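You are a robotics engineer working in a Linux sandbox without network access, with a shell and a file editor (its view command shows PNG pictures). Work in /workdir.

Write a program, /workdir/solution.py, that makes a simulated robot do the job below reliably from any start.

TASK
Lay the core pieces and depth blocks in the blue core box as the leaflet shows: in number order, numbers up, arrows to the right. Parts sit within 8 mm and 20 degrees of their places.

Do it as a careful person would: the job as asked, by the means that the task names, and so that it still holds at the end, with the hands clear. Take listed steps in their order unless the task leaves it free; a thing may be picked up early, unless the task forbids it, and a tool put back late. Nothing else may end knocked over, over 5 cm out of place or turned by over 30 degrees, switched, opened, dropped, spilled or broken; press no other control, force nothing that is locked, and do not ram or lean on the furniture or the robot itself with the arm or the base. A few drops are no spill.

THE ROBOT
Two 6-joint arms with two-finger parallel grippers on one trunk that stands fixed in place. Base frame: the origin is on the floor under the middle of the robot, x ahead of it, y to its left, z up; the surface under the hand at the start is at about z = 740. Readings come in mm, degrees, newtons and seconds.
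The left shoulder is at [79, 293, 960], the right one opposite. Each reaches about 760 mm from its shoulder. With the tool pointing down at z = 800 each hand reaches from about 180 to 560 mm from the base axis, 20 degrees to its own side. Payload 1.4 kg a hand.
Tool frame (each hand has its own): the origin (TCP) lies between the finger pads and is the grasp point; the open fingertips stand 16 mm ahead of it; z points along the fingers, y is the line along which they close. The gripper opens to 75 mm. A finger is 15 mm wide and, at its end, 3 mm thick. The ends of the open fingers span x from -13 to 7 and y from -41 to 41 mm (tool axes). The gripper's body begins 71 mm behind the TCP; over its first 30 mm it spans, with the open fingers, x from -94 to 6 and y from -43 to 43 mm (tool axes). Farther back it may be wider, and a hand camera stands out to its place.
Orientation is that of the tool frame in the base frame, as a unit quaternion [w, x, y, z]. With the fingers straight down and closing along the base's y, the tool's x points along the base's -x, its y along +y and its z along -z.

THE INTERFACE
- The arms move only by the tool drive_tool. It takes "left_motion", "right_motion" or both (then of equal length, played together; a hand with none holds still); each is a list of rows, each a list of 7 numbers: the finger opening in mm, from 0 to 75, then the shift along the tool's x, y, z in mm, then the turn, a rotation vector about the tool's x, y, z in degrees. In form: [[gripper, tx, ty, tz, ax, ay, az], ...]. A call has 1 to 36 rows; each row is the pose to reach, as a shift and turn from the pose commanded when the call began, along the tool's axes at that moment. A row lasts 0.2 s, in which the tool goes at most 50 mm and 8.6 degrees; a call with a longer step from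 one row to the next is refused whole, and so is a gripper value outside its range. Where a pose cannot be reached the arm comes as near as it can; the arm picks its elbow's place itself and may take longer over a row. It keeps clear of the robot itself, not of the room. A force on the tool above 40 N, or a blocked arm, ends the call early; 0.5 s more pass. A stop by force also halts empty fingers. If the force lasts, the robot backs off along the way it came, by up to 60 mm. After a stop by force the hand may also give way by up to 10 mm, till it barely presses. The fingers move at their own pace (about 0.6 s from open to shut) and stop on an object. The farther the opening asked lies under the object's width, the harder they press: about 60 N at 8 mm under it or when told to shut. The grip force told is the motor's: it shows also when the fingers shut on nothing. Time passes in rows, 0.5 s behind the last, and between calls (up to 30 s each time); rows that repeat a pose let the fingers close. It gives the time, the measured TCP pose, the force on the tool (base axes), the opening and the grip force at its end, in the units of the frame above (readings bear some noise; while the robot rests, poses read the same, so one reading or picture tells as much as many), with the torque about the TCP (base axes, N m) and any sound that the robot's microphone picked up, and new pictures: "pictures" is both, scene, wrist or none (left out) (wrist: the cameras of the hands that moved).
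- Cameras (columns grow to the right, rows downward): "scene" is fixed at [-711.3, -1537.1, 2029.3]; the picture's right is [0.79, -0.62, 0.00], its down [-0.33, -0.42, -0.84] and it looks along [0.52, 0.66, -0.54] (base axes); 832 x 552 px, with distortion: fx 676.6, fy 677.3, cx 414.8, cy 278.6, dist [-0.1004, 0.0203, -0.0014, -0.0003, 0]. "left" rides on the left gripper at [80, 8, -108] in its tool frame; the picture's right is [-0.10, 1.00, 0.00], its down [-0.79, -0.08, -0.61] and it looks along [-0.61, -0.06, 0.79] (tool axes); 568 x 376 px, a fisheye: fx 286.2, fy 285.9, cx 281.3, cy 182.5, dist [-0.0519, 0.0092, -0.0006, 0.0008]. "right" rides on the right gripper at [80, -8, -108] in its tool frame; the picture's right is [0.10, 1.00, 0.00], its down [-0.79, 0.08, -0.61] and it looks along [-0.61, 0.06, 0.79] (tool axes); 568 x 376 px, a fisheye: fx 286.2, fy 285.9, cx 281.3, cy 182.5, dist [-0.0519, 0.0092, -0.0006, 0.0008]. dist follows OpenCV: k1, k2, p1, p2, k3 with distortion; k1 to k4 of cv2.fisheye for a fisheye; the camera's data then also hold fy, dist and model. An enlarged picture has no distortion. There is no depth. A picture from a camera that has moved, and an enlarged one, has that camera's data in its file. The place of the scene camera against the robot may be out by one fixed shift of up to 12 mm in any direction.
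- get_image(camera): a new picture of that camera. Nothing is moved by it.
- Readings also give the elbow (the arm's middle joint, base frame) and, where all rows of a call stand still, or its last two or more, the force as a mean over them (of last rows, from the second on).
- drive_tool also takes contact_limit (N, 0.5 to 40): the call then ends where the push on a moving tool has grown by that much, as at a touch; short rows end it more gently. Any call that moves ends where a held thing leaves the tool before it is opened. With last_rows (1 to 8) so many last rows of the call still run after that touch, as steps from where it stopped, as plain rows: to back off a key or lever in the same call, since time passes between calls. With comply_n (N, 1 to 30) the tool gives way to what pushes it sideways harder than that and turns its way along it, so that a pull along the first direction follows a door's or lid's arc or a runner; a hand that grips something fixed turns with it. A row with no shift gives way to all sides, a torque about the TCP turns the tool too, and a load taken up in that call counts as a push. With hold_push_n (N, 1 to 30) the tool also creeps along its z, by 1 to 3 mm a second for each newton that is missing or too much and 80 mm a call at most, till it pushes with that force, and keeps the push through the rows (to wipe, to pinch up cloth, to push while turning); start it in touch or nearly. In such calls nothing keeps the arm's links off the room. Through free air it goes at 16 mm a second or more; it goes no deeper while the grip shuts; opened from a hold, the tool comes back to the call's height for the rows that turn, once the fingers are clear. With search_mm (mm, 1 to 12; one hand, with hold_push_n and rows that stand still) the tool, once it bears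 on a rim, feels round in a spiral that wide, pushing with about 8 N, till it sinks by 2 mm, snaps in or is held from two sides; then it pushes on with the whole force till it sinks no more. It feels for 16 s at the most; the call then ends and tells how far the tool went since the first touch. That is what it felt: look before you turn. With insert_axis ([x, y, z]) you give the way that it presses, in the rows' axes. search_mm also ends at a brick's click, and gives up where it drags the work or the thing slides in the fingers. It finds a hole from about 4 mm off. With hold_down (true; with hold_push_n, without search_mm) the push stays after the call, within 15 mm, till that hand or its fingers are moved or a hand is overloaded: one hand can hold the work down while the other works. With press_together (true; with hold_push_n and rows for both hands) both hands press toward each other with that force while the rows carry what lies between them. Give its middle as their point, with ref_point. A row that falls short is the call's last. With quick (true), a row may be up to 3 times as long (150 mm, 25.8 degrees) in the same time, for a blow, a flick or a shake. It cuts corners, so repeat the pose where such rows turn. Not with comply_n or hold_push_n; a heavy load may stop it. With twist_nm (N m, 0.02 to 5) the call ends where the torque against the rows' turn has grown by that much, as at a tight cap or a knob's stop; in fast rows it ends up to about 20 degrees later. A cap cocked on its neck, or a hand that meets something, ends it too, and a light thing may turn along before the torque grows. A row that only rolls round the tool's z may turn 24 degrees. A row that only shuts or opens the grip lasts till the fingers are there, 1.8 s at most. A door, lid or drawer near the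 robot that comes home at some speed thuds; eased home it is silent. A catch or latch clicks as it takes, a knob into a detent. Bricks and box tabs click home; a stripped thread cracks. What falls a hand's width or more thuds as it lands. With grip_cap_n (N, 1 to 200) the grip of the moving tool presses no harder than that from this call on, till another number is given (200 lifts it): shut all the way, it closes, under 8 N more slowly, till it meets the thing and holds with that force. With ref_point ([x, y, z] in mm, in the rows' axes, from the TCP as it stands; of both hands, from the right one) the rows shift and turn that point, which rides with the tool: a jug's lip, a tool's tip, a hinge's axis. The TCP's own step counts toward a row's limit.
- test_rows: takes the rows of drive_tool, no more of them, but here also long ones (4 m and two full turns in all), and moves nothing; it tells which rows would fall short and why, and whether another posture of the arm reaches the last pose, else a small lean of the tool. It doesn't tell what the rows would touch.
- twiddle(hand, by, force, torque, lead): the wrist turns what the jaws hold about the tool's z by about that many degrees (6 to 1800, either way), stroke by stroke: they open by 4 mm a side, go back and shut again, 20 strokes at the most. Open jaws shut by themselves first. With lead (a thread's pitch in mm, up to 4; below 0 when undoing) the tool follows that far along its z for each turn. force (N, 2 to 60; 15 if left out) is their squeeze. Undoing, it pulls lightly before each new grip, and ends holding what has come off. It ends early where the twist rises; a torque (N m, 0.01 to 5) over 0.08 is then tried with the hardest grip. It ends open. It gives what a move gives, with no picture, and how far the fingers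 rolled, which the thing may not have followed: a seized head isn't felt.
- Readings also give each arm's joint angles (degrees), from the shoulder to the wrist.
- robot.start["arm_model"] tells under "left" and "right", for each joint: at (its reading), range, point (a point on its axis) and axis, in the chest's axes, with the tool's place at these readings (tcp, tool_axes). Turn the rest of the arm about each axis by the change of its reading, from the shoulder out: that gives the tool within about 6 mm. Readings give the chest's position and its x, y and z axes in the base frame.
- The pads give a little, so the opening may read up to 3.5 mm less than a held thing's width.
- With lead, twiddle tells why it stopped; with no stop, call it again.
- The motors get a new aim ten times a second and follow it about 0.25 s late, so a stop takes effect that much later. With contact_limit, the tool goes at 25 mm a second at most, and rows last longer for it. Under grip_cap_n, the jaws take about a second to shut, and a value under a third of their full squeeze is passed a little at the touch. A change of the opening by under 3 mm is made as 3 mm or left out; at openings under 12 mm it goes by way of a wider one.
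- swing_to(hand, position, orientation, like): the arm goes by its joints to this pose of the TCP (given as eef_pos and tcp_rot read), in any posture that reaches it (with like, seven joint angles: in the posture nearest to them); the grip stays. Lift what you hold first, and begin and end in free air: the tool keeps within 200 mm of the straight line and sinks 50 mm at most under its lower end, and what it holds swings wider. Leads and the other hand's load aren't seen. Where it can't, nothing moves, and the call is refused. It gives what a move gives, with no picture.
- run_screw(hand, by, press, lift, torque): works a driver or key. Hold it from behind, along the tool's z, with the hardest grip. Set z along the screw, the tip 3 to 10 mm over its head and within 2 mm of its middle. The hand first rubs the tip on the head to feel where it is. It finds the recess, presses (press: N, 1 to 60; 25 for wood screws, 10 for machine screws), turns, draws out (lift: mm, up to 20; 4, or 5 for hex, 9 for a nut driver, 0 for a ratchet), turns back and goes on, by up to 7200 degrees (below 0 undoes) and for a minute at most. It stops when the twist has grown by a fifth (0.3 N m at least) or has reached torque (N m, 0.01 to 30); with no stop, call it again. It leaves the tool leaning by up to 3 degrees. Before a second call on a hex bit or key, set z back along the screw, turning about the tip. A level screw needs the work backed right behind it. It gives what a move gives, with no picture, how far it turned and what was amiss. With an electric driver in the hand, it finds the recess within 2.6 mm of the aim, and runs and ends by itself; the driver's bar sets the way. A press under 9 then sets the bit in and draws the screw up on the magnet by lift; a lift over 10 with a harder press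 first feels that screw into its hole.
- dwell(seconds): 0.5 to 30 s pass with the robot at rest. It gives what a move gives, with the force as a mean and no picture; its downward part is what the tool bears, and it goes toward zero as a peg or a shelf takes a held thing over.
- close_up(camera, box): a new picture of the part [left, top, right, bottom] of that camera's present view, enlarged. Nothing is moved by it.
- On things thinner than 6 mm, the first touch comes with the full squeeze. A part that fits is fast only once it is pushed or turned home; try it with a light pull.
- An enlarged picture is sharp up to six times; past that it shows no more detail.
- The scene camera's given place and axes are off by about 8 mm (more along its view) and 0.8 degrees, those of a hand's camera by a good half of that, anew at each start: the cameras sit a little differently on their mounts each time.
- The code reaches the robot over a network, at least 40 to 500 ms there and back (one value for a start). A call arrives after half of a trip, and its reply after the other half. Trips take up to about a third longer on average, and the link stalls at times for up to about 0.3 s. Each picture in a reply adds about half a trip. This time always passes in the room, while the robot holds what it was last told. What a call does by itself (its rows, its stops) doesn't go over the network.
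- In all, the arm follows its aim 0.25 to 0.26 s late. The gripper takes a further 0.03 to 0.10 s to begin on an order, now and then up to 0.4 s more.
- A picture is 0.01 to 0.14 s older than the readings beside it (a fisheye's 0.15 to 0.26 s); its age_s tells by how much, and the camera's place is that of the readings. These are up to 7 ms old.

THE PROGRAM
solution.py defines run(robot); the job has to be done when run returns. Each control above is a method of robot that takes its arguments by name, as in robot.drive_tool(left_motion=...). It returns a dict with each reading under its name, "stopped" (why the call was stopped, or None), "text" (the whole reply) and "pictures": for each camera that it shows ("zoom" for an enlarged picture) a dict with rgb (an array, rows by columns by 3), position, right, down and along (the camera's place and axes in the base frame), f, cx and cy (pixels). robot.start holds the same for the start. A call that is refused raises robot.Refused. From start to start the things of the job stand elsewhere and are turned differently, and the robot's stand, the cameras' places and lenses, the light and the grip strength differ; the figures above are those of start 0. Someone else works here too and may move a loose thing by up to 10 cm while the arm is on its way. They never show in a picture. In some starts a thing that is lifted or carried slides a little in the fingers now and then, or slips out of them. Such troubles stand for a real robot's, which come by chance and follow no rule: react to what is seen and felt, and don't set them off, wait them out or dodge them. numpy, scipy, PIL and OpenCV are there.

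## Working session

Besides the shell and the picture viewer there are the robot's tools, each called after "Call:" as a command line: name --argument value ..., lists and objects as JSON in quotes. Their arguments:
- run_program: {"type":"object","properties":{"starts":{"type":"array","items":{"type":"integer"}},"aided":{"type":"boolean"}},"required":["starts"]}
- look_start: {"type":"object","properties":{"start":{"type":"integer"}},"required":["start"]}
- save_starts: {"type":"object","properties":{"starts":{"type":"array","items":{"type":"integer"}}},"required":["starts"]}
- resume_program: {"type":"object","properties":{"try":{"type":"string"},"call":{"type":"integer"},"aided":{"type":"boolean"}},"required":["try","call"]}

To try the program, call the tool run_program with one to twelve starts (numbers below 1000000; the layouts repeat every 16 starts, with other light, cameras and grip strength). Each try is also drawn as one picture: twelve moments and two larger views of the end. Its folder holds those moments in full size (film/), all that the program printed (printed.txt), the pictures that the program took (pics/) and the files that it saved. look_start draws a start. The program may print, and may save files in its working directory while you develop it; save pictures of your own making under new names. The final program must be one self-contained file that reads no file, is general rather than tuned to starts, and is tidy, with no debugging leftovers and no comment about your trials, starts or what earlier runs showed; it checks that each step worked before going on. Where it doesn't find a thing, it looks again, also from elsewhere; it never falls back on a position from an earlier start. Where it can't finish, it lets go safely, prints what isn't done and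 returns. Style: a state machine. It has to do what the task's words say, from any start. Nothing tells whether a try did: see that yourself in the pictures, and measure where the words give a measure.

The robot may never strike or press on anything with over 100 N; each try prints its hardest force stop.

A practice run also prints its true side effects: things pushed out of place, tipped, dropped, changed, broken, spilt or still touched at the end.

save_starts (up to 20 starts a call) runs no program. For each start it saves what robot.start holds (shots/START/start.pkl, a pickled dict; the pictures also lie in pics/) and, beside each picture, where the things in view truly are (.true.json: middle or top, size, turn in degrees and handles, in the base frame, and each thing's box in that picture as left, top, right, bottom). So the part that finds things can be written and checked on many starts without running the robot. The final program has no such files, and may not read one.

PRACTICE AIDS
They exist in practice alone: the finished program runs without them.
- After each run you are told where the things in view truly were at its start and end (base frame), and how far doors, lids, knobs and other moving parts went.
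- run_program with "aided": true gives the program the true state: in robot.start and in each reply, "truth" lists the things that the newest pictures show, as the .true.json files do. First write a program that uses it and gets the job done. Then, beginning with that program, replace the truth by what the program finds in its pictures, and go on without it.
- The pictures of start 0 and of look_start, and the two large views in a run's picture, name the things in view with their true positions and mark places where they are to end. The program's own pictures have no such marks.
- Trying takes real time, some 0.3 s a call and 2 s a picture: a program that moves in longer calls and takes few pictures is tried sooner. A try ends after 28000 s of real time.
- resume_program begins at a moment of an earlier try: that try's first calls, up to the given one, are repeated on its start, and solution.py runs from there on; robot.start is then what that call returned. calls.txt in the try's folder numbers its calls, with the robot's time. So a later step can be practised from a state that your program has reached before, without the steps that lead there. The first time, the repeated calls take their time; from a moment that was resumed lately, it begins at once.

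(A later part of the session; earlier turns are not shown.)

View /workdir/runs/002_start2/pics/000_scene.png

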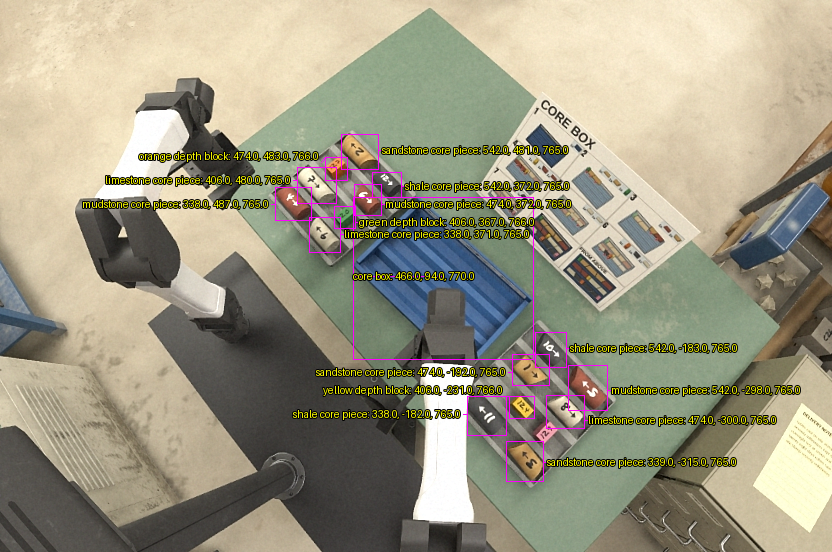

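```bash
cd /workdir; cat > solution.py <<'EOF'
import numpy as np, cv2, pickle
from scipy.spatial.transform import Rotation as Rot
def run(robot):
    for box in ([470,90,720,320],[500,110,620,220],[560,150,690,280],[470,150,600,270],[530,200,670,320],[240,120,420,280],[330,190,540,380],[440,310,620,500]):
        r=robot.close_up(camera='scene',box=box)
        print(r['text'])
        print({k:v for k,v in r['pictures']['zoom'].items() if k!='rgb'}, r['pictures']['zoom']['rgb'].shape)
    r=robot.close_up(camera='right',box=[200,40,400,180])
    print(r['text'])
    print({k:v for k,v in r['pictures']['zoom'].items() if k!='rgb'}, r['pictures']['zoom']['rgb'].shape)
    print(r.get('truth'))
    print(dir(robot))
EOF
```

```text
(no output)
```

Call:
run_program --starts '[2]' --aided true

```text
start 2: the program ran to its end; ended at 5 s after 9 calls; force stops 0; side effects: none; picture: runs/003_start2/film.png
truly, at the start (base frame, mm): core box middle [466.0, 94.0, 770.0], turned -86.0 degrees; green depth block middle [406.0, 367.0, 766.0], turned -90.0 degrees; sandstone core piece middle [474.0, -192.0, 765.0], turned -90.0 degrees; sandstone core piece middle [542.0, 481.0, 765.0], turned 90.0 degrees; sandstone core piece middle [339.0, -315.0, 765.0], turned 85.0 degrees; mudstone core piece middle [338.0, 487.0, 765.0], turned -90.0 degrees; mudstone core piece middle [542.0, -298.0, 765.0], turned 90.0 degrees; mudstone core piece middle [474.0, 372.0, 765.0], turned -90.0 degrees; yellow depth block middle [406.0, -231.0, 766.0], turned 180.0 degrees; limestone core piece middle [406.0, 480.0, 765.0], turned -90.0 degrees; limestone core piece middle [474.0, -300.0, 765.0], turned -90.0 degrees; limestone core piece middle [338.0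, 371.0, 765.0], turned 90.0 degrees; shale core piece middle [542.0, -183.0, 765.0], turned -90.0 degrees; orange depth block middle [474.0, 483.0, 766.0], turned -90.0 degrees; shale core piece middle [338.0, -182.0, 765.0], turned 90.0 degrees; shale core piece middle [542.0, 372.0, 765.0], turned -90.0 degrees
truly, at the end (base frame, mm): core box middle [466.0, 94.0, 770.0], turned -86.0 degrees; green depth block middle [406.0, 367.0, 766.0], turned -90.0 degrees; sandstone core piece middle [474.0, -192.0, 765.0], turned -90.0 degrees; sandstone core piece middle [542.0, 481.0, 765.0], turned 90.0 degrees; sandstone core piece middle [339.0, -315.0, 765.0], turned 85.0 degrees; mudstone core piece middle [338.0, 487.0, 765.0], turned -90.0 degrees; mudstone core piece middle [542.0, -298.0, 765.0], turned 90.0 degrees; mudstone core piece middle [474.0, 372.0, 765.0], turned -90.0 degrees; yellow depth block middle [406.0, -231.0, 766.0], turned 180.0 degrees; limestone core piece middle [406.0, 480.0, 765.0], turned -90.0 degrees; limestone core piece middle [474.0, -300.0, 765.0], turned -90.0 degrees; limestone core piece middle [338.0, 371.0, 765.0], turned 90.0 degrees; shale core piece middle [542.0, -183.0, 765.0], turned -90.0 degrees; orange depth block middle [474.0, 483.0, 766.0], turned -90.0 degrees; shale core piece middle [338.0, -182.0, 765.0], turned 90.0 degrees; shale core piece middle [542.0, 372.0, 765.0], turned -90.0 degrees
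: [474.0, -192.0, 765.0], 'size': [71.0, 42.0, 42.0], 'yaw': -90.0, 'tilt': 0, 'foot_top_z': [744.0, 786.0]}, {'name': 'sandstone core piece', 'centre': [542.0, 481.0, 765.0], 'size': [103.0, 42.0, 42.0], 'yaw': 90.0, 'tilt': 0, 'foot_top_z': [744.0, 786.0]}, {'name': 'sandstone core piece', 'centre': [339.0, -315.0, 765.0], 'size': [84.0, 42.0, 42.0], 'yaw': 85.0, 'tilt': 0, 'foot_top_z': [744.0, 786.0]}, {'name': 'mudstone core piece', 'centre': [338.0, 487.0, 765.0], 'size': [87.0, 42.0, 42.0], 'yaw': -90.0, 'tilt': 0, 'foot_top_z': [744.0, 786.0]}, {'name': 'mudstone core piece', 'centre': [542.0, -298.0, 765.0], 'size': [93.0, 42.0, 42.0], 'yaw': 90.0, 'tilt': 0, 'foot_top_z': [744.0, 786.0]}, {'name': 'mudstone core piece', 'centre': [474.0, 372.0, 765.0], 'size': [67.0, 42.0, 42.0], 'yaw': -90.0, 'tilt': 0, 'foot_top_z': [744.0, 786.0]}, {'name': 'yellow depth block', 'centre': [406.0, -231.0, 766.0], 'size': [24.0, 42.0, 44.0], 'yaw': 180.0, 'tilt': 0, 'foot_top_z': [744.0, 788.0]}, {'name': 'limestone core piece', 'centre': [406.0, 480.0, 765.0], 'size': [99.0, 42.0, 42.0], 'yaw': -90.0, 'tilt': 0, 'foot_top_z': [744.0, 786.0]}, {'name': 'limestone core piece', 'centre': [474.0, -300.0, 765.0], 'size': [72.0, 42.0, 42.0], 'yaw': -90.0, 'tilt': 0, 'foot_top_z': [744.0, 786.0]}, {'name': 'limestone core piece', 'centre': [338.0, 371.0, 765.0], 'size': [81.0, 42.0, 42.0], 'yaw': 90.0, 'tilt': 0, 'foot_top_z': [744.0, 786.0]}, {'name': 'shale core piece', 'centre': [542.0, -183.0, 765.0], 'size': [68.0, 42.0, 42.0], 'yaw': -90.0, 'tilt': 0, 'foot_top_z': [744.0, 786.0]}, {'name': 'orange depth block', 'centre': [474.0, 483.0, 766.0], 'size': [24.0, 42.0, 44.0], 'yaw': -90.0, 'tilt': 0, 'foot_top_z': [744.0, 788.0]}, {'name': 'shale core piece', 'centre': [338.0, -182.0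, 765.0], 'size': [96.0, 42.0, 42.0], 'yaw': 90.0, 'tilt': 0, 'foot_top_z': [744.0, 786.0]}, {'name': 'shale core piece', 'centre': [542.0, 372.0, 765.0], 'size': [64.0, 42.0, 42.0], 'yaw': -90.0, 'tilt': 0, 'foot_top_z': [744.0, 786.0]}]
['Refused', '__class__', '__delattr__', '__dict__', '__dir__', '__doc__', '__eq__', '__firstlineno__', '__format__', '__ge__', '__getattr__', '__getattribute__', '__getstate__', '__gt__', '__hash__', '__init__', '__init_subclass__', '__le__', '__lt__', '__module__', '__ne__', '__new__', '__reduce__', '__reduce_ex__', '__repr__', '__setattr__', '__sizeof__', '__static_attributes__', '__str__', '__subclasshook__', '__weakref__', '_answer', '_n', 'start']
```

```bash
cd /workdir; ls -R runs/003_start2; head -c 2500 runs/003_start2/printed.txt; cat runs/003_start2/calls.txt
```

```text
runs/003_start2:
calls.txt
film
film.png
pics
printed.txt
solution.py

runs/003_start2/film:
00_0s.png
01_0s.png
02_0s.png
03_0s.png
04_0s.png
05_0s.png
06_5s.png
07_5s.png
08_5s.png
09_5s.png
10_5s.png
11_5s.png

runs/003_start2/pics:
000_left.json
000_left.png
000_right.json
000_right.png
000_scene.json
000_scene.png
001_zoom.json
001_zoom.png
002_zoom.json
002_zoom.png
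003_zoom.json
003_zoom.png
004_zoom.json
004_zoom.png
005_zoom.json
005_zoom.png
006_zoom.json
006_zoom.png
007_zoom.json
007_zoom.png
008_zoom.json
008_zoom.png
009_zoom.json
009_zoom.png
2.27 times; it has an f, cx and cy of its own
{'position': array([ 233.8,  -61.5, 1817.5]), 'right': array([ 0.7485, -0.6632,  0.    ]), 'down': array([-0.6407, -0.7231, -0.2581]), 'along': array([ 0.1711,  0.1932, -0.9661]), 'f': 1066.8, 'cx': -13.6, 'cy': 451.6, 'age_s': 0.075} (550, 832, 3)
4.80 times; it has an f, cx and cy of its own
{'position': array([ 233.8,  -61.5, 1817.5]), 'right': array([ 0.7485, -0.6632,  0.    ]), 'down': array([-0.6407, -0.7231, -0.2581]), 'along': array([ 0.1711,  0.1932, -0.9661]), 'f': 2256.1, 'cx': -297.3, 'cy': 832.2, 'age_s': 0.11} (550, 832, 3)
4.07 times; it has an f, cx and cy of its own
{'position': array([ 233.8,  -61.5, 1817.5]), 'right': array([ 0.7485, -0.6632,  0.    ]), 'down': array([-0.6407, -0.7231, -0.2581]), 'along': array([ 0.1711,  0.1932, -0.9661]), 'f': 1913.0, 'cx': -465.9, 'cy': 543.3, 'age_s': 0.103} (550, 832, 3)
4.49 times; it has an f, cx and cy of its own
{'position': array([ 233.8,  -61.5, 1817.5]), 'right': array([ 0.7485, -0.6632,  0.    ]), 'down': array([-0.6407, -0.7231, -0.2581]), 'along': array([ 0.1711,  0.1932, -0.9661]), 'f': 2110.0, 'cx': -133.1, 'cy': 588.8, 'age_s': 0.092} (550, 832, 3)
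4.45 times; it has an f, cx and cy of its own
{'position': array([ 233.8,  -61.5, 1817.5]), 'right': array([ 0.7485, -0.6632,  0.    ]), 'down': array([-0.6407, -0.7231, -0.2581]), 'along': array([ 0.1711,  0.1932, -0.9661]), 'f': 2091.5, 'cx': -427.9, 'cy': 359.6, 'age_s': 0.1} (550, 832, 3)
3.36 times; it has an f, cx and cy of its own
{'position': array([ 233.8,  -61.5, 1817.5]), 'right': array([ 0.7485, -0.6632,  0.    ]), 'down': array([-0.6407, -0.7231, -0.2581]), 'along': array([ 0.1711,  0.1932, -0.9661]), 'f': 1581.6, 'cx': 708.1, 'cy': 545.1, 'age_s': 0.103} (550, 832, 3)
2.87 times; it has an f, cx and cy of its own
{'position': array([ 233.8,  -61.5, 1817.5]), 'right': array([ 0.7485, -0.6632,  0.    ]), 'down': array([-0.6407, -0.7231, -0.2581]), 'along': array([ 0.1711,  0.1932, -0.9661]), 'f': 1348.2, 'cx': 356.8, 'cy': 256.1, 'age_s': 0.081} (550, 832, 3)
2.75 times; it has an f, cx and cy of its own
{'position': array([ 233.8,  -61.5, 1817.5]), 'right': array([ 0.7485, -0.6632,  0.    ]), 'down': array([-0.6407, -0.7231, -0.2581]), 'along': array([ 0.1711,  0.1932, -0.9661]), 'f': 1295.2, 'cx': 86.0, 'cy': -86.6, 'age_s': 0.06} (550, 832, 3)
2.40 times; it has an f, cx and cy of its own
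{'position': array([ 190.8,  -55.4, 1070.8]), 'right': array([-0.0986,  0.9951,  0.006 ]), 'dow1 0.2 s close_up
2 0.7 s close_up
3 1.3 s close_up
4 1.8 s close_up
5 2.4 s close_up
6 3.0 s close_up
7 3.5 s close_up
8 4.0 s close_up
9 4.5 s close_up
```

View /workdir/runs/003_start2/film.png

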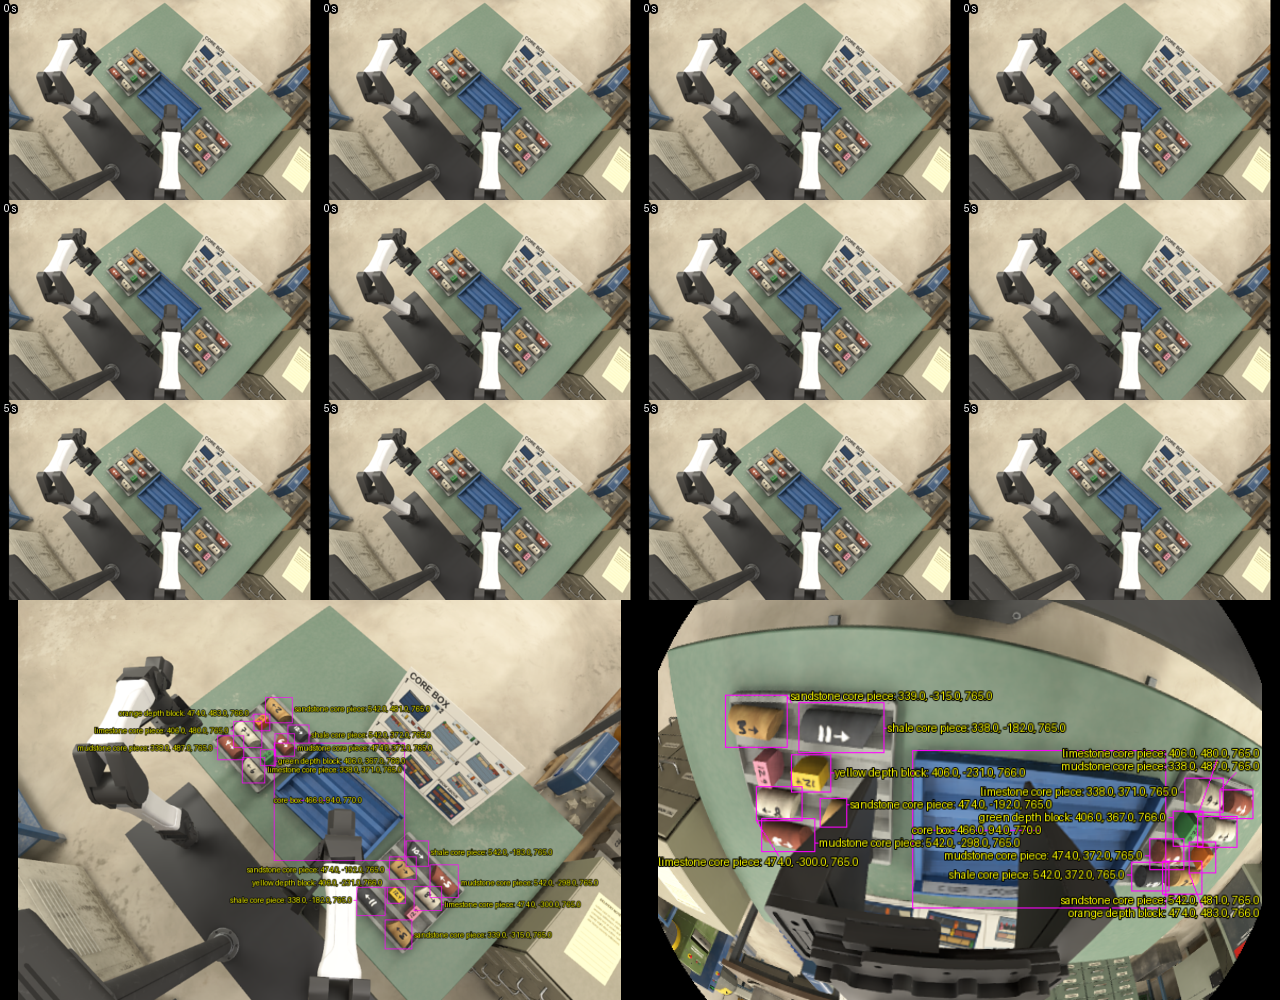

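View /workdir/runs/003_start2/pics/001_zoom.png

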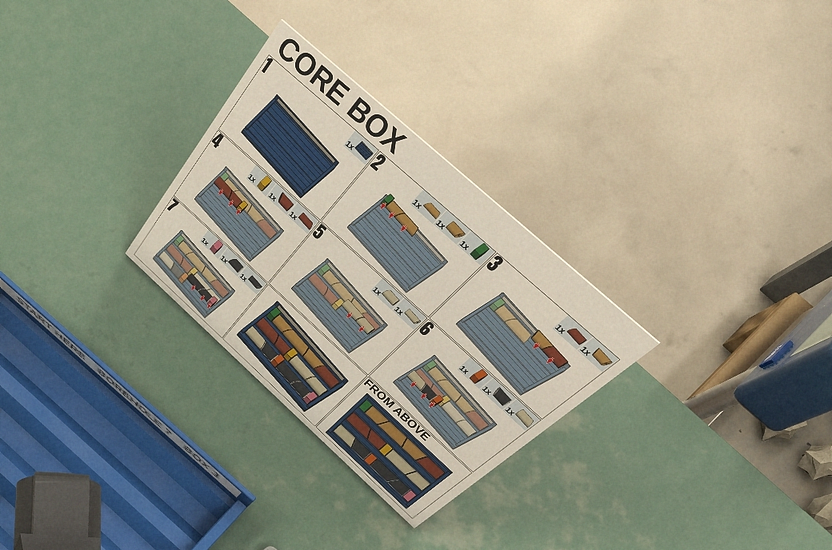

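View /workdir/runs/003_start2/pics/005_zoom.png

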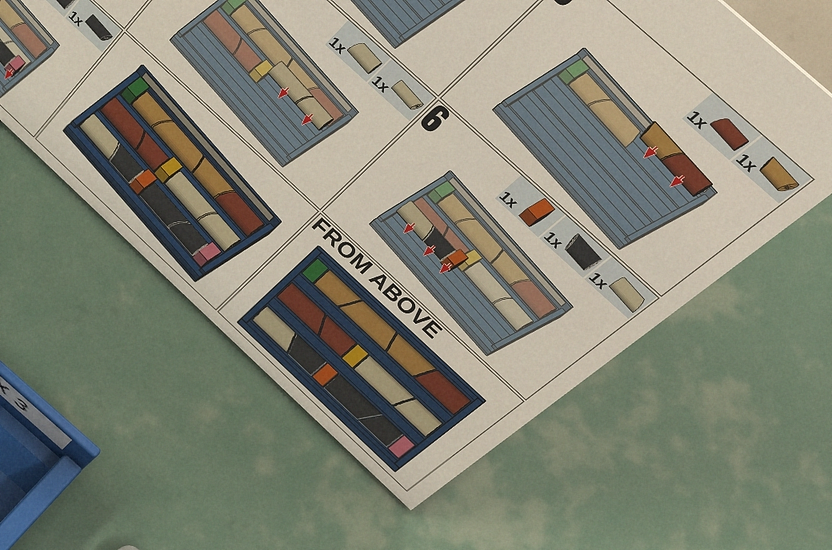

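View /workdir/runs/003_start2/pics/006_zoom.png

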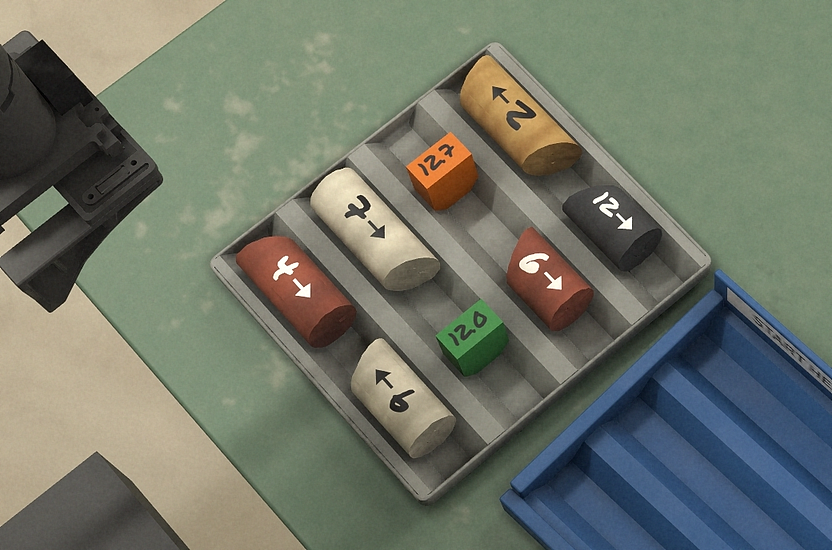

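View /workdir/runs/003_start2/pics/008_zoom.png

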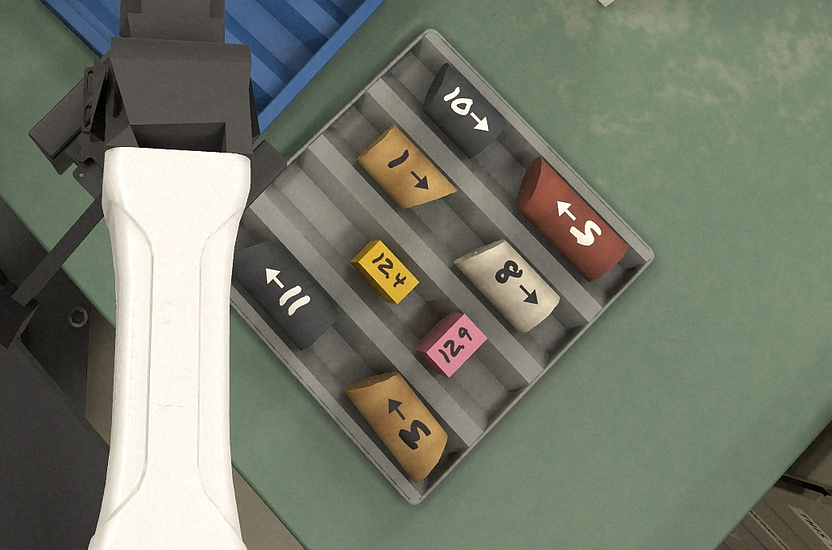

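```bash
mkdir -p /workdir/dev; cd /workdir; cat > dev/kin.py <<'EOF'
import numpy as np, cv2, pickle, json
from scipy.spatial.transform import Rotation as Rot
def rot(v):
    return cv2.Rodrigues(np.asarray(v,float))[0]
def rotvec(R):
    return Rot.from_matrix(R[:3,:3]).as_rotvec()
def pose(R=None,p=(0,0,0)):
    T=np.eye(4)
    if R is not None: T[:3,:3]=R
    T[:3,3]=p
    return T
def rx(d): return rot([np.radians(d),0,0])
def ry(d): return rot([0,np.radians(d),0])
def rz(d): return rot([0,0,np.radians(d)])
DOWN=np.diag([-1.,1,-1])
inv=np.linalg.inv
def read_pose(r,h):
    w,x,y,z=r[h+'_tcp_rot']
    return pose(Rot.from_quat([x,y,z,w]).as_matrix(),r[h+'_eef_pos'])
J=[0,1,3,4,5,6]
class Kin:
    def __init__(s,start,h):
        m=start['arm_model'][h]
        C=pose(np.array(start['chest axes']).T,start['chest position'])
        s.at=np.array(m['at'])[J]; s.lim=np.array(m['range'])[J]
        s.pt=np.array(m['point'])[J]@C[:3,:3].T+C[:3,3]; s.ax=np.array(m['axis'])[J]@C[:3,:3].T
        s.ax/=np.linalg.norm(s.ax,axis=1)[:,None]
        R=Rot.from_matrix(np.array(m['tool_axes']).T).as_matrix()
        s.T0=C@pose(R,m['tcp'])
    def fk(s,q,jac=False):
        T=np.eye(4); A=[];P=[]
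        for a,p,d in zip(s.ax,s.pt,np.radians(q-s.at)):
            A.append(T[:3,:3]@a);P.append(T[:3,:3]@p+T[:3,3])
            R=rot(a*d); T=T@pose(R,p-R@p)
        T=T@s.T0
        if jac:
            A=np.array(A);P=np.array(P)
            return T,np.vstack([np.cross(A,T[:3,3]-P).T,A.T])
        return T
    def ik(s,T,q0):
        q=np.array(q0,float)
        for i in range(60):
            F,Jm=s.fk(q,True)
            e=np.r_[T[:3,3]-F[:3,3],rotvec(T[:3,:3]@F[:3,:3].T)*200]
            if np.linalg.norm(e)<0.05: return q
            Jm[3:]*=200
            d=np.degrees(np.linalg.solve(Jm.T@Jm+25*np.eye(6),Jm.T@e))
            q=np.clip(q+d*min(1,20/abs(d).max()),s.lim[:,0],s.lim[:,1])
        return None
class Arm:
    def __init__(s,robot,h):
        s.r=robot;s.h=h;s.k=Kin(robot.start,h);s.cmd=read_pose(robot.start,h);s.q=np.array(robot.start[h+'_joint angles'])[J];s.g=75;s.last=robot.start
    def solve(s,T):
        for q6 in (s.q[5],0,-90,90):
            q=s.k.ik(T,np.r_[s.q[0],40,90,50,90,q6])
            if q is not None: return q
    def run(s,Ts,g=None,**kw):
        if g is not None: s.g=g
        for i in range(0,len(Ts),36):
            rows=[]
            for T in Ts[i:i+36]:
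                D=inv(s.cmd)@T
                rows.append([float(s.g)]+D[:3,3].tolist()+np.degrees(rotvec(D)).tolist())
            s.last=s.r.drive_tool(**{s.h+'_motion':rows},**kw)
            s.cmd=Ts[i:i+36][-1]
            if s.last['stopped']: print('STOP',s.last['stopped'])
        return s.last
    def go(s,T,g=None,hold=1,**kw):
        q=s.solve(T)
        if q is None: print('unreachable',T[:3,3]); return None
        D=inv(s.cmd)@T
        n=int(max(np.linalg.norm(D[:3,3])/30,abs(q-s.q).max()/6,np.degrees(np.linalg.norm(rotvec(D)))/6))+2
        Ts=[s.k.fk(s.q+(q-s.q)*t) for t in np.linspace(0,1,n+1)[1:]]+[T]*hold
        s.q=q
        return s.run(Ts,g,**kw)
    def line(s,T,g=None,step=15,hold=1,**kw):
        D=inv(s.cmd)@T
        n=int(max(np.linalg.norm(D[:3,3])/step,np.degrees(np.linalg.norm(rotvec(D)))/5))+1
        Ts=[s.cmd@pose(rot(rotvec(D)*t),D[:3,3]*t) for t in np.linspace(0,1,n+1)[1:]]+[T]*hold
        q=s.k.ik(T,s.q)
        if q is not None: s.q=q
        return s.run(Ts,g,**kw)
    def report(s,tag=''):
        M=read_pose(s.last,s.h)
        print(tag,s.h,'cmd',s.cmd[:3,3].round(1),'err',(M[:3,3]-s.cmd[:3,3]).round(1),np.degrees(rotvec(M[:3,:3]@s.cmd[:3,:3].T)).round(1),'dq',(np.array(s.last[s.h+'_joint angles'])[J]-s.q).round(1),'F',s.last[s.h+'_wrist_force'])
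def tp(x,y,z,yaw=0,ax=0,ay=0):
    return pose(rx(ax)@ry(ay)@rz(yaw)@DOWN,[x,y,z])
class Rec:
    """records all replies"""
    def __init__(s,robot): s._r=robot; s.start=robot.start; s.log=[('start',{},robot.start)]; s.Refused=robot.Refused
    def __getattr__(s,n):
        def f(**kw):
            r=getattr(s._r,n)(**kw); s.log.append((n,kw,r)); return r
        return f
    def save(s):
        out=[]
        for n,kw,r in s.log:
            r=dict(r); r['pictures']={c:{k:(cv2.imencode('.png',v)[1] if k=='rgb' else v) for k,v in p.items()} for c,p in (r.get('pictures') or {}).items()}
            out.append((n,kw,r))
        pickle.dump(out,open('log.pkl','wb'))
EOF
cat > dev/e1.py <<'EOF'
def run(robot):
    robot=Rec(robot)
    L=Arm(robot,'left');R=Arm(robot,'right')
    print(robot.start.keys())
    r=L.go(tp(300,400,960),pictures='wrist'); L.report(); print(r['text']); print(r.keys())
    R.go(tp(400,-100,1020,0,0,-25),pictures='wrist');R.report()
    for b in ([150,20,420,200],[190,60,370,180],[170,130,400,280]): robot.close_up(camera='right',box=b)
    R.go(tp(480,-80,990,0,0,-45),pictures='wrist');R.report()
    for b in ([100,0,470,245],[130,0,310,120],[270,0,450,120],[190,80,370,200]): robot.close_up(camera='right',box=b)
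    robot.save()
EOF
cat dev/kin.py dev/e1.py > solution.py
```

```text
(no output)
```

Call:
run_program --starts '[0]'

```text
start 0: the program ran to its end; ended at 11 s after 10 calls; force stops 0; side effects: none; picture: runs/004_start0/film.png
truly, at the start (base frame, mm): core box middle [453.0, -58.0, 770.0], turned -87.0 degrees; green depth block middle [406.0, 217.0, 766.0], turned -90.0 degrees; sandstone core piece middle [474.0, -342.0, 765.0], turned -90.0 degrees; sandstone core piece middle [542.0, 331.0, 765.0], turned 90.0 degrees; sandstone core piece middle [338.0, -454.0, 765.0], turned -90.0 degrees; mudstone core piece middle [338.0, 337.0, 765.0], turned -90.0 degrees; mudstone core piece middle [542.0, -448.0, 765.0], turned 90.0 degrees; mudstone core piece middle [474.0, 222.0, 765.0], turned -90.0 degrees; yellow depth block middle [406.0, -337.0, 766.0], turned -90.0 degrees; limestone core piece middle [406.0, 330.0, 765.0], turned -90.0 degrees; limestone core piece middle [474.0, -450.0, 765.0], turned -90.0 degrees; limestone core piece middle [338.0, 221.0, 765.0], turned 90.0 degrees; shale core piece middle [542.0, -333.0, 765.0], turned -90.0 degrees; orange depth block middle [474.0, 333.0, 766.0], turned -90.0 degrees; shale core piece middle [338.0, -332.0, 765.0], turned 90.0 degrees; shale core piece middle [542.0, 222.0, 765.0], turned -90.0 degrees
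truly, at the end (base frame, mm): core box middle [453.0, -58.0, 770.0], turned -87.0 degrees; green depth block middle [406.0, 217.0, 766.0], turned -90.0 degrees; sandstone core piece middle [474.0, -342.0, 765.0], turned -90.0 degrees; sandstone core piece middle [542.0, 331.0, 765.0], turned 90.0 degrees; sandstone core piece middle [338.0, -454.0, 765.0], turned -90.0 degrees; mudstone core piece middle [338.0, 337.0, 765.0], turned -90.0 degrees; mudstone core piece middle [542.0, -448.0, 765.0], turned 90.0 degrees; mudstone core piece middle [474.0, 222.0, 765.0], turned -90.0 degrees; yellow depth block middle [406.0, -337.0, 766.0], turned -90.0 degrees; limestone core piece middle [406.0, 330.0, 765.0], turned -90.0 degrees; limestone core piece middle [474.0, -450.0, 765.0], turned -90.0 degrees; limestone core piece middle [338.0, 221.0, 765.0], turned 90.0 degrees; shale core piece middle [542.0, -333.0, 765.0], turned -90.0 degrees; orange depth block middle [474.0, 333.0, 766.0], turned -90.0 degrees; shale core piece middle [338.0, -332.0, 765.0], turned 90.0 degrees; shale core piece middle [542.0, 222.0, 765.0], turned -90.0 degrees
dict_keys(['stopped', 'text', 'time', 'left_eef_pos', 'left_tcp_rot', 'left_wrist_force', 'left_ft_torque', 'left_finger_gap', 'left_finger_force', 'left_joint angles', 'left_elbow', 'right_eef_pos', 'right_tcp_rot', 'right_wrist_force', 'right_ft_torque', 'right_finger_gap', 'right_finger_force', 'right_joint angles', 'right_elbow', 'chest position', 'chest axes', 'pictures', 'arm_model'])
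 left cmd [300. 400. 960.] err [-1.8  0.5 -0.7] [0.5 0.5 0.1] dq [ 0.2 -0.1  0.4 -0.1  0.5  0.3] F [4.0, 1.4, 1.3]
time: 2.7
left_eef_pos: [298.2, 400.5, 959.3]
left_tcp_rot: [-0.004, -0.001, 1.0, 0.004]
left_wrist_force: [4.0, 1.4, 1.3]
left_ft_torque: [0.01, 0.04, 0.0]
left_finger_gap: 75.0
left_finger_force: 0.0
left_joint angles: [-19.3, 6.4, 0.0, 102.6, 71.2, 90.5, -19.2]
left_elbow: [107.1, 316.2, 1221.9]
right_eef_pos: [352.4, -178.2, 963.2]
right_tcp_rot: [0.001, -0.002, 1.0, 0.003]
right_wrist_force: [0.5, -0.2, -0.4]
right_ft_torque: [-0.03, -0.04, 0.05]
right_finger_gap: 75.0
right_finger_force: 0.0
right_joint angles: [19.8, 18.8, 0.0, 86.4, 74.6, 89.8, 19.7]
right_elbow: [159.0, -264.0, 1209.9]
left joints allow a turn about the tool's z of: [100.0, -140.0]
chest position: [0.1, -0.3, 959.8]
chest axes: [[1.0, 0.0, 0.0], [0.0, 1.0, 0.0], [0.0, 0.0, 1.0]]
dict_keys(['stopped', 'text', 'time', 'left_eef_pos', 'left_tcp_rot', 'left_wrist_force', 'left_ft_torque', 'left_finger_gap', 'left_finger_force', 'left_joint angles', 'left_elbow', 'right_eef_pos', 'right_tcp_rot', 'right_wrist_force', 'right_ft_torque', 'right_finger_gap', 'right_finger_force', 'right_joint angles', 'right_elbow', "left joints allow a turn about the tool's z of", 'chest position', 'chest axes', 'pictures'])
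 right cmd [ 400. -100. 1020.] err [-1.5  0.7 -2.1] [-0.   0.3  0.1] dq [ 0.1 -0.1  0.5 -0.2 -0.2  0. ] F [-1.0, -1.0, -1.0]
 right cmd [480. -80. 990.] err [-0.6  0.1 -0.2] [-0.   0.1  0.1] dq [ 0.  -0.1  0.   0.1 -0.  -0. ] F [-3.9, -2.8, -2.3]
```

```bash
cd /workdir; ls runs/004_start0 runs/004_start0/pics; cat > dev/mont.py <<'EOF'
import sys,cv2,numpy as np
def mont(ims,cols,w=None,out='/tmp/m.png'):
    ims=[cv2.imread(i) if isinstance(i,str) else i for i in ims]
    w=w or ims[0].shape[1]
    ims=[cv2.resize(i,(w,int(round(i.shape[0]*w/i.shape[1]))),interpolation=cv2.INTER_AREA if w<i.shape[1] else cv2.INTER_CUBIC) for i in ims]
    h=max(i.shape[0] for i in ims)
    ims=[np.pad(i,((0,h-i.shape[0]),(0,0),(0,0))) for i in ims]
    while len(ims)%cols: ims.append(ims[0]*0)
    cv2.imwrite(out,np.vstack([np.hstack(ims[i:i+cols]) for i in range(0,len(ims),cols)]))
if __name__=='__main__':
    mont(sys.argv[3:],int(sys.argv[1]),int(sys.argv[2]))
EOF
python3 dev/mont.py 3 568 runs/004_start0/pics/00[1-9]*.png
```

```text
runs/004_start0:
calls.txt
film
film.png
log.pkl
pics
printed.txt
solution.py

runs/004_start0/pics:
000_left.json
000_left.png
000_right.json
000_right.png
000_scene.json
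000_scene.png
001_left.json
001_left.png
002_right.json
002_right.png
004_zoom.json
004_zoom.png
005_zoom.json
005_zoom.png
006_zoom.json
006_zoom.png
007_right.json
007_right.png
008_zoom.json
008_zoom.png
009_zoom.json
009_zoom.png
011_zoom.json
011_zoom.png
012_zoom.json
012_zoom.png
```

View /tmp/m.png

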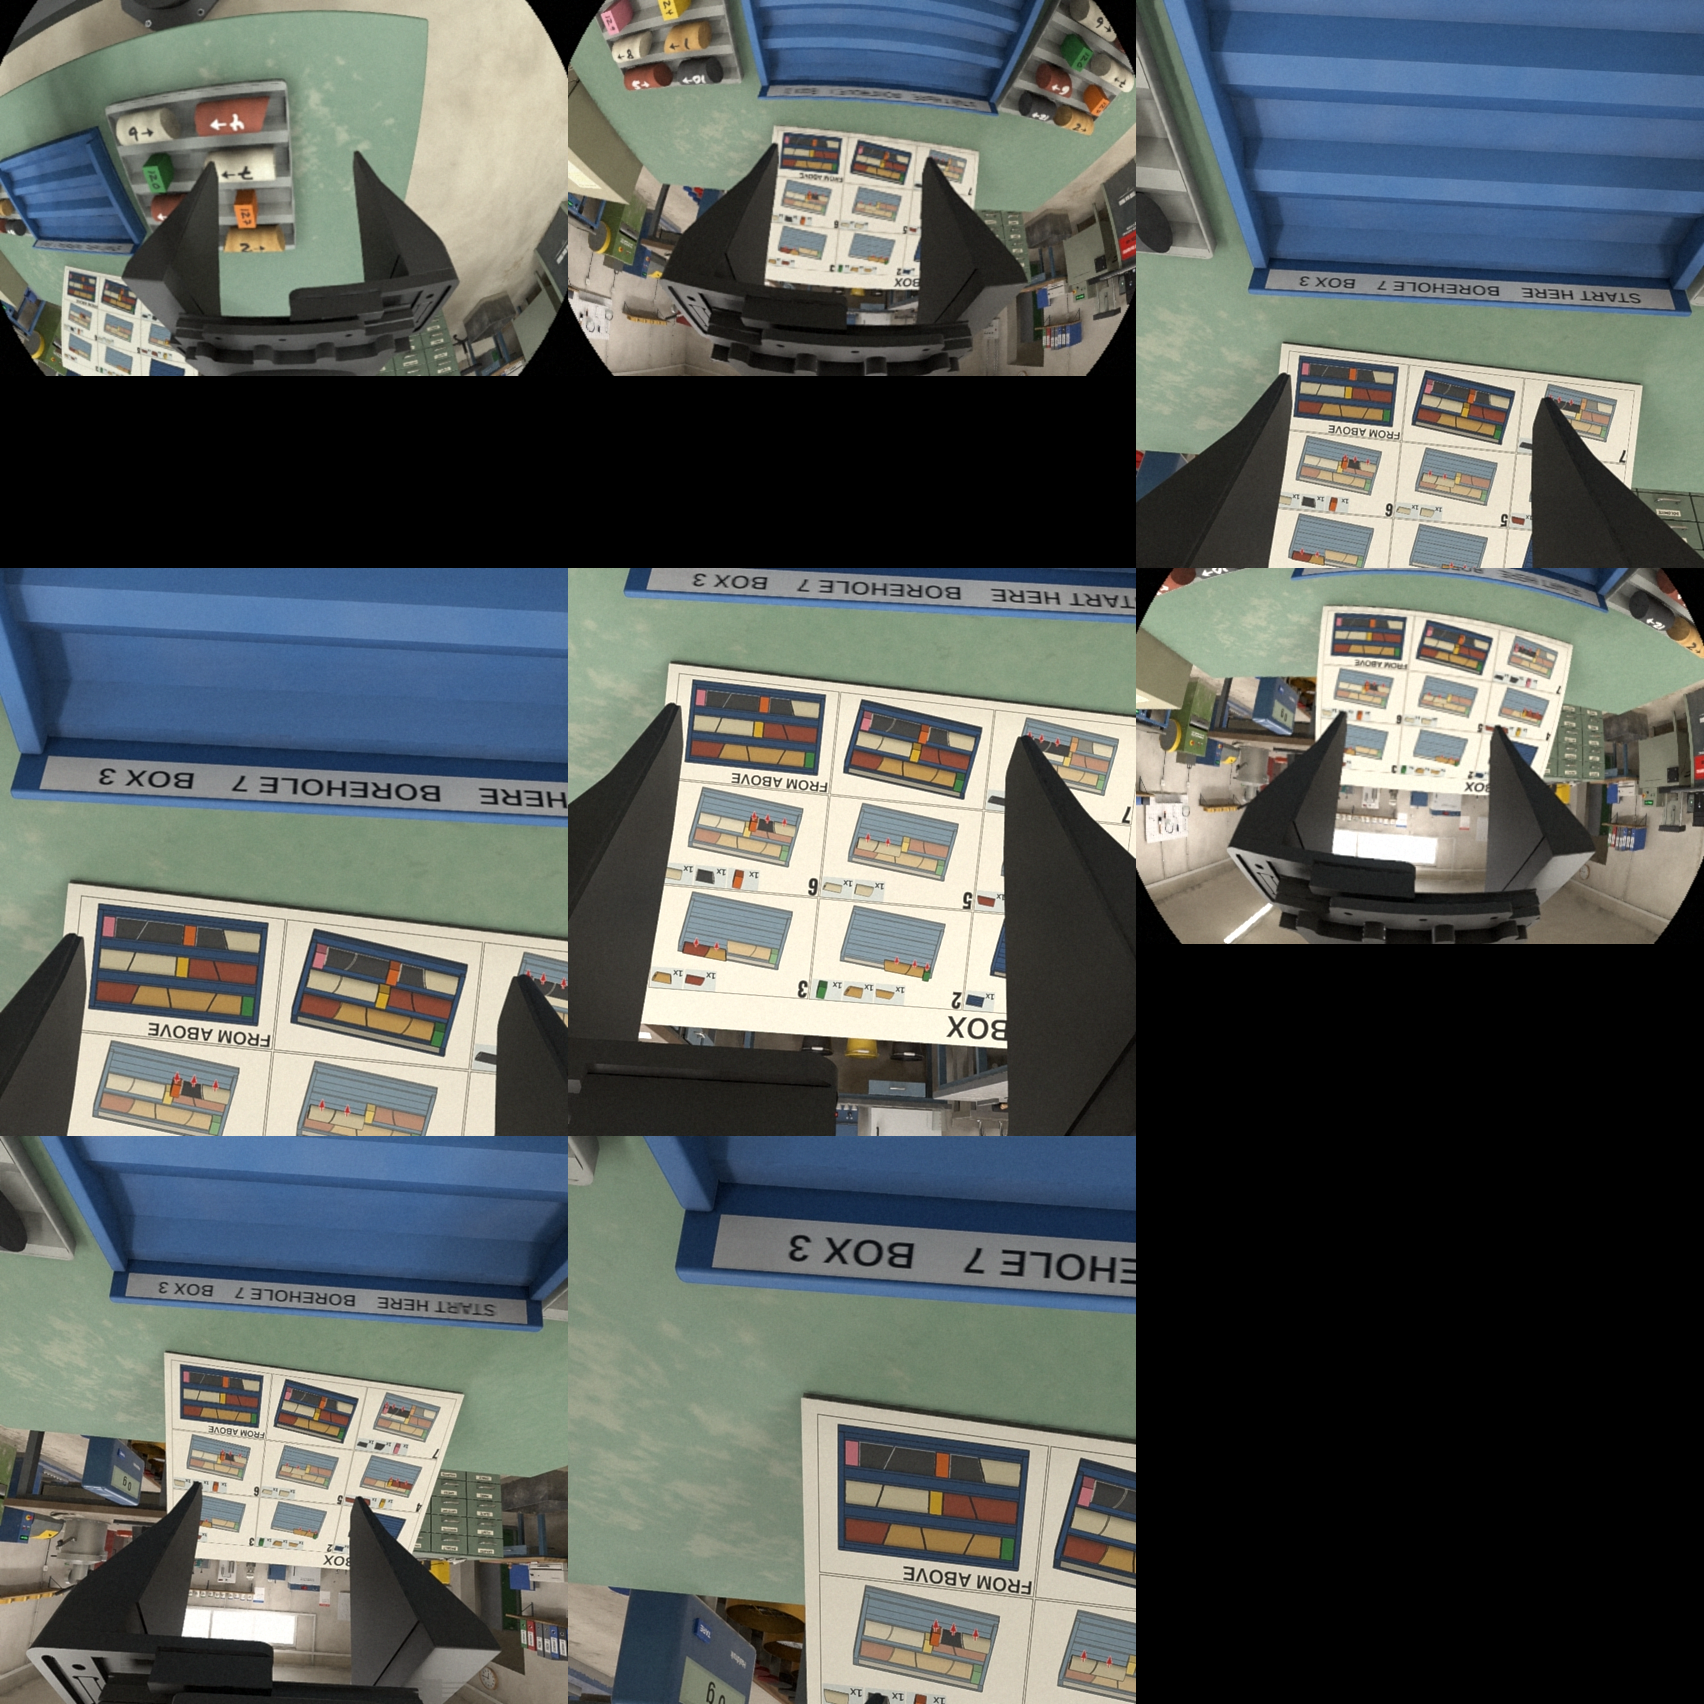

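```bash
cd /workdir; for i in 004 005 008 009; do cat runs/004_start0/pics/${i}_zoom.json; python3 -c "
import cv2;print(cv2.imread('runs/004_start0/pics/${i}_zoom.png').shape)"; done; cat runs/004_start0/pics/002_right.json; echo
cat > dev/e1.py <<'EOF'
def run(robot):
    robot=Rec(robot)
    L=Arm(robot,'left');R=Arm(robot,'right')
    L.go(tp(250,450,960))
    R.go(tp(480,-120,990,0,0,-45))
    R.go(tp(590,-120,930,0,0,-55),pictures='wrist');R.report()
    for b in ([200,30,320,150],[280,30,400,150],[180,0,400,220],[220,50,310,140]): print(robot.close_up(camera='right',box=b)['text'])
    R.go(tp(480,-120,990,0,0,-45))
    # box views
    for T in (tp(420,-60,1000,0,0,20),tp(440,-100,930,90,0,0),tp(440,-160,900,-90,0,0),tp(470,-150,880,0,0,0),tp(450,20,900,90,0,0)):
        if R.go(T,pictures='wrist') is None: continue
        R.report()
        for b in ([84,0,484,200],[184,0,384,200],[0,0,568,376]): print(robot.close_up(camera='right',box=b)['text'])
    robot.save()
EOF
cat dev/kin.py dev/e1.py > solution.py
```

```text
{"position": [281.7, -107.4, 1082.2], "right": [-0.0909, 0.995, -0.0406], "down": [0.4589, 0.0781, 0.885], "along": [0.8839, 0.0618, -0.4637], "f": 468.5, "cx": 274.1, "cy": 440.2, "age_s": 0.21}(568, 568, 3)
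{"position": [281.7, -107.4, 1082.3], "right": [-0.0909, 0.9951, -0.0406], "down": [0.4588, 0.078, 0.8851], "along": [0.8839, 0.0618, -0.4636], "f": 801.9, "cx": 288.2, "cy": 480.9, "age_s": 0.223}(568, 568, 3)
{"position": [347.7, -87.8, 1009.8], "right": [-0.0691, 0.9952, -0.0699], "down": [0.1237, 0.0781, 0.9892], "along": [0.9899, 0.0598, -0.1285], "f": 288.1, "cx": 274.8, "cy": 386.5, "age_s": 0.223}(568, 568, 3)
{"position": [347.7, -87.8, 1009.8], "right": [-0.0691, 0.9951, -0.0701], "down": [0.1239, 0.0782, 0.9892], "along": [0.9899, 0.0598, -0.1287], "f": 662.5, "cx": 488.0, "cy": 652.5, "age_s": 0.237}(568, 568, 3)
{"position": [281.7, -107.4, 1082.2], "right": [-0.0908, 0.9951, -0.0407], "down": [0.4589, 0.0781, 0.885], "along": [0.8839, 0.0617, -0.4637], "f": 286.2, "cx": 281.3, "cy": 182.5, "fy": 285.9, "dist": [-0.0519, 0.0092, -0.0006, 0.0008], "model": "fisheye", "age_s": 0.217}
```

Call:
run_program --starts '[0]' --aided true

```text
start 0: the program ran to its end; ended at 34 s after 20 calls; force stops 0; side effects: none; picture: runs/005_start0/film.png
truly, at the start (base frame, mm): core box middle [453.0, -58.0, 770.0], turned -87.0 degrees; green depth block middle [406.0, 217.0, 766.0], turned -90.0 degrees; sandstone core piece middle [474.0, -342.0, 765.0], turned -90.0 degrees; sandstone core piece middle [542.0, 331.0, 765.0], turned 90.0 degrees; sandstone core piece middle [338.0, -454.0, 765.0], turned -90.0 degrees; mudstone core piece middle [338.0, 337.0, 765.0], turned -90.0 degrees; mudstone core piece middle [542.0, -448.0, 765.0], turned 90.0 degrees; mudstone core piece middle [474.0, 222.0, 765.0], turned -90.0 degrees; yellow depth block middle [406.0, -337.0, 766.0], turned -90.0 degrees; limestone core piece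 middle [406.0, 330.0, 765.0], turned -90.0 degrees; limestone core piece middle [474.0, -450.0, 765.0], turned -90.0 degrees; limestone core piece middle [338.0, 221.0, 765.0], turned 90.0 degrees; shale core piece middle [542.0, -333.0, 765.0], turned -90.0 degrees; orange depth block middle [474.0, 333.0, 766.0], turned -90.0 degrees; shale core piece middle [338.0, -332.0, 765.0], turned 90.0 degrees; shale core piece middle [542.0, 222.0, 765.0], turned -90.0 degrees
truly, at the end (base frame, mm): core box middle [453.0, -58.0, 770.0], turned -87.0 degrees; green depth block middle [406.0, 217.0, 766.0], turned -90.0 degrees; sandstone core piece middle [474.0, -342.0, 765.0], turned -90.0 degrees; sandstone core piece middle [542.0, 331.0, 765.0], turned 90.0 degrees; sandstone core piece middle [338.0, -454.0, 765.0], turned -90.0 degrees; mudstone core piece middle [338.0, 337.0, 765.0], turned -90.0 degrees; mudstone core piece middle [542.0, -448.0, 765.0], turned 90.0 degrees; mudstone core piece middle [474.0, 222.0, 765.0], turned -90.0 degrees; yellow depth block middle [406.0, -337.0, 766.0], turned -90.0 degrees; limestone core piece middle [406.0, 330.0, 765.0], turned -90.0 degrees; limestone core piece middle [474.0, -450.0, 765.0], turned -90.0 degrees; limestone core piece middle [338.0, 221.0, 765.0], turned 90.0 degrees; shale core piece middle [542.0, -333.0, 765.0], turned -90.0 degrees; orange depth block middle [474.0, 333.0, 766.0], turned -90.0 degrees; shale core piece middle [338.0, -332.0, 765.0], turned 90.0 degrees; shale core piece middle [542.0, 222.0, 765.0], turned -90.0 degrees
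 right cmd [ 590. -120.  930.] err [ 0.  -1.1  0.2] [-0.  -0.  -0.2] dq [-0.1 -0.   0.1  0.1  0.1 -0.1] F [5.1, 1.6, -0.3]
3.89 times; it has an f, cx and cy of its own
3.68 times; it has an f, cx and cy of its own
2.00 times; it has an f, cx and cy of its own
5.41 times; it has an f, cx and cy of its own
unreachable [ 420.  -60. 1000.]
 right cmd [ 440. -100.  930.] err [ 0.2 -0.2  0. ] [-0.2  0.  -0.2] dq [-0.   0.2 -0.2  0.   0.1  0.2] F [7.0, 3.9, 0.8]
0.89 times; it has an f, cx and cy of its own
2.23 times; it has an f, cx and cy of its own
0.46 times; it has an f, cx and cy of its own
 right cmd [ 440. -160.  900.] err [-0.7  0.  -0.4] [-0.1  0.4  0.3] dq [-0.   0.3 -0.4  0.5  0.  -0.4] F [1.0, 0.7, 0.2]
0.89 times; it has an f, cx and cy of its own
2.23 times; it has an f, cx and cy of its own
0.46 times; it has an f, cx and cy of its own
 right cmd [ 470. -150.  880.] err [ 0.5 -0.2  0.8] [-0.1 -0.2 -0.3] dq [-0.  -0.  -0.1 -0.1  0.2  0.3] F [-3.8, -1.5, -1.1]
0.89 times; it has an f, cx and cy of its own
2.23 times; it has an f, cx and cy of its own
0.46 times; it has an f, cx and cy of its own
unreachable [450.  20. 900.]
```

```bash
cd /workdir; ls runs/005_start0/pics/*.png | tr '\n' ' '; cd runs/005_start0/pics; python3 - <<'EOF'
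import glob,cv2,sys
sys.path.insert(0,'/workdir/dev')
from mont import mont
f=sorted(glob.glob('*zoom.png'))
mont([cv2.imread(i)[::-1,::-1] for i in f[:4]],2,800)
mont(f[4:],3,568,'/tmp/m2.png')
EOF
```

```text
runs/005_start0/pics/000_left.png runs/005_start0/pics/000_right.png runs/005_start0/pics/000_scene.png runs/005_start0/pics/004_right.png runs/005_start0/pics/005_zoom.png runs/005_start0/pics/006_zoom.png runs/005_start0/pics/007_zoom.png runs/005_start0/pics/008_zoom.png runs/005_start0/pics/011_right.png runs/005_start0/pics/012_zoom.png runs/005_start0/pics/014_zoom.png runs/005_start0/pics/015_zoom.png runs/005_start0/pics/016_right.png runs/005_start0/pics/018_zoom.png runs/005_start0/pics/019_zoom.png runs/005_start0/pics/020_zoom.png runs/005_start0/pics/021_right.png runs/005_start0/pics/023_zoom.png runs/005_start0/pics/024_zoom.png runs/005_start0/pics/025_zoom.png 
```

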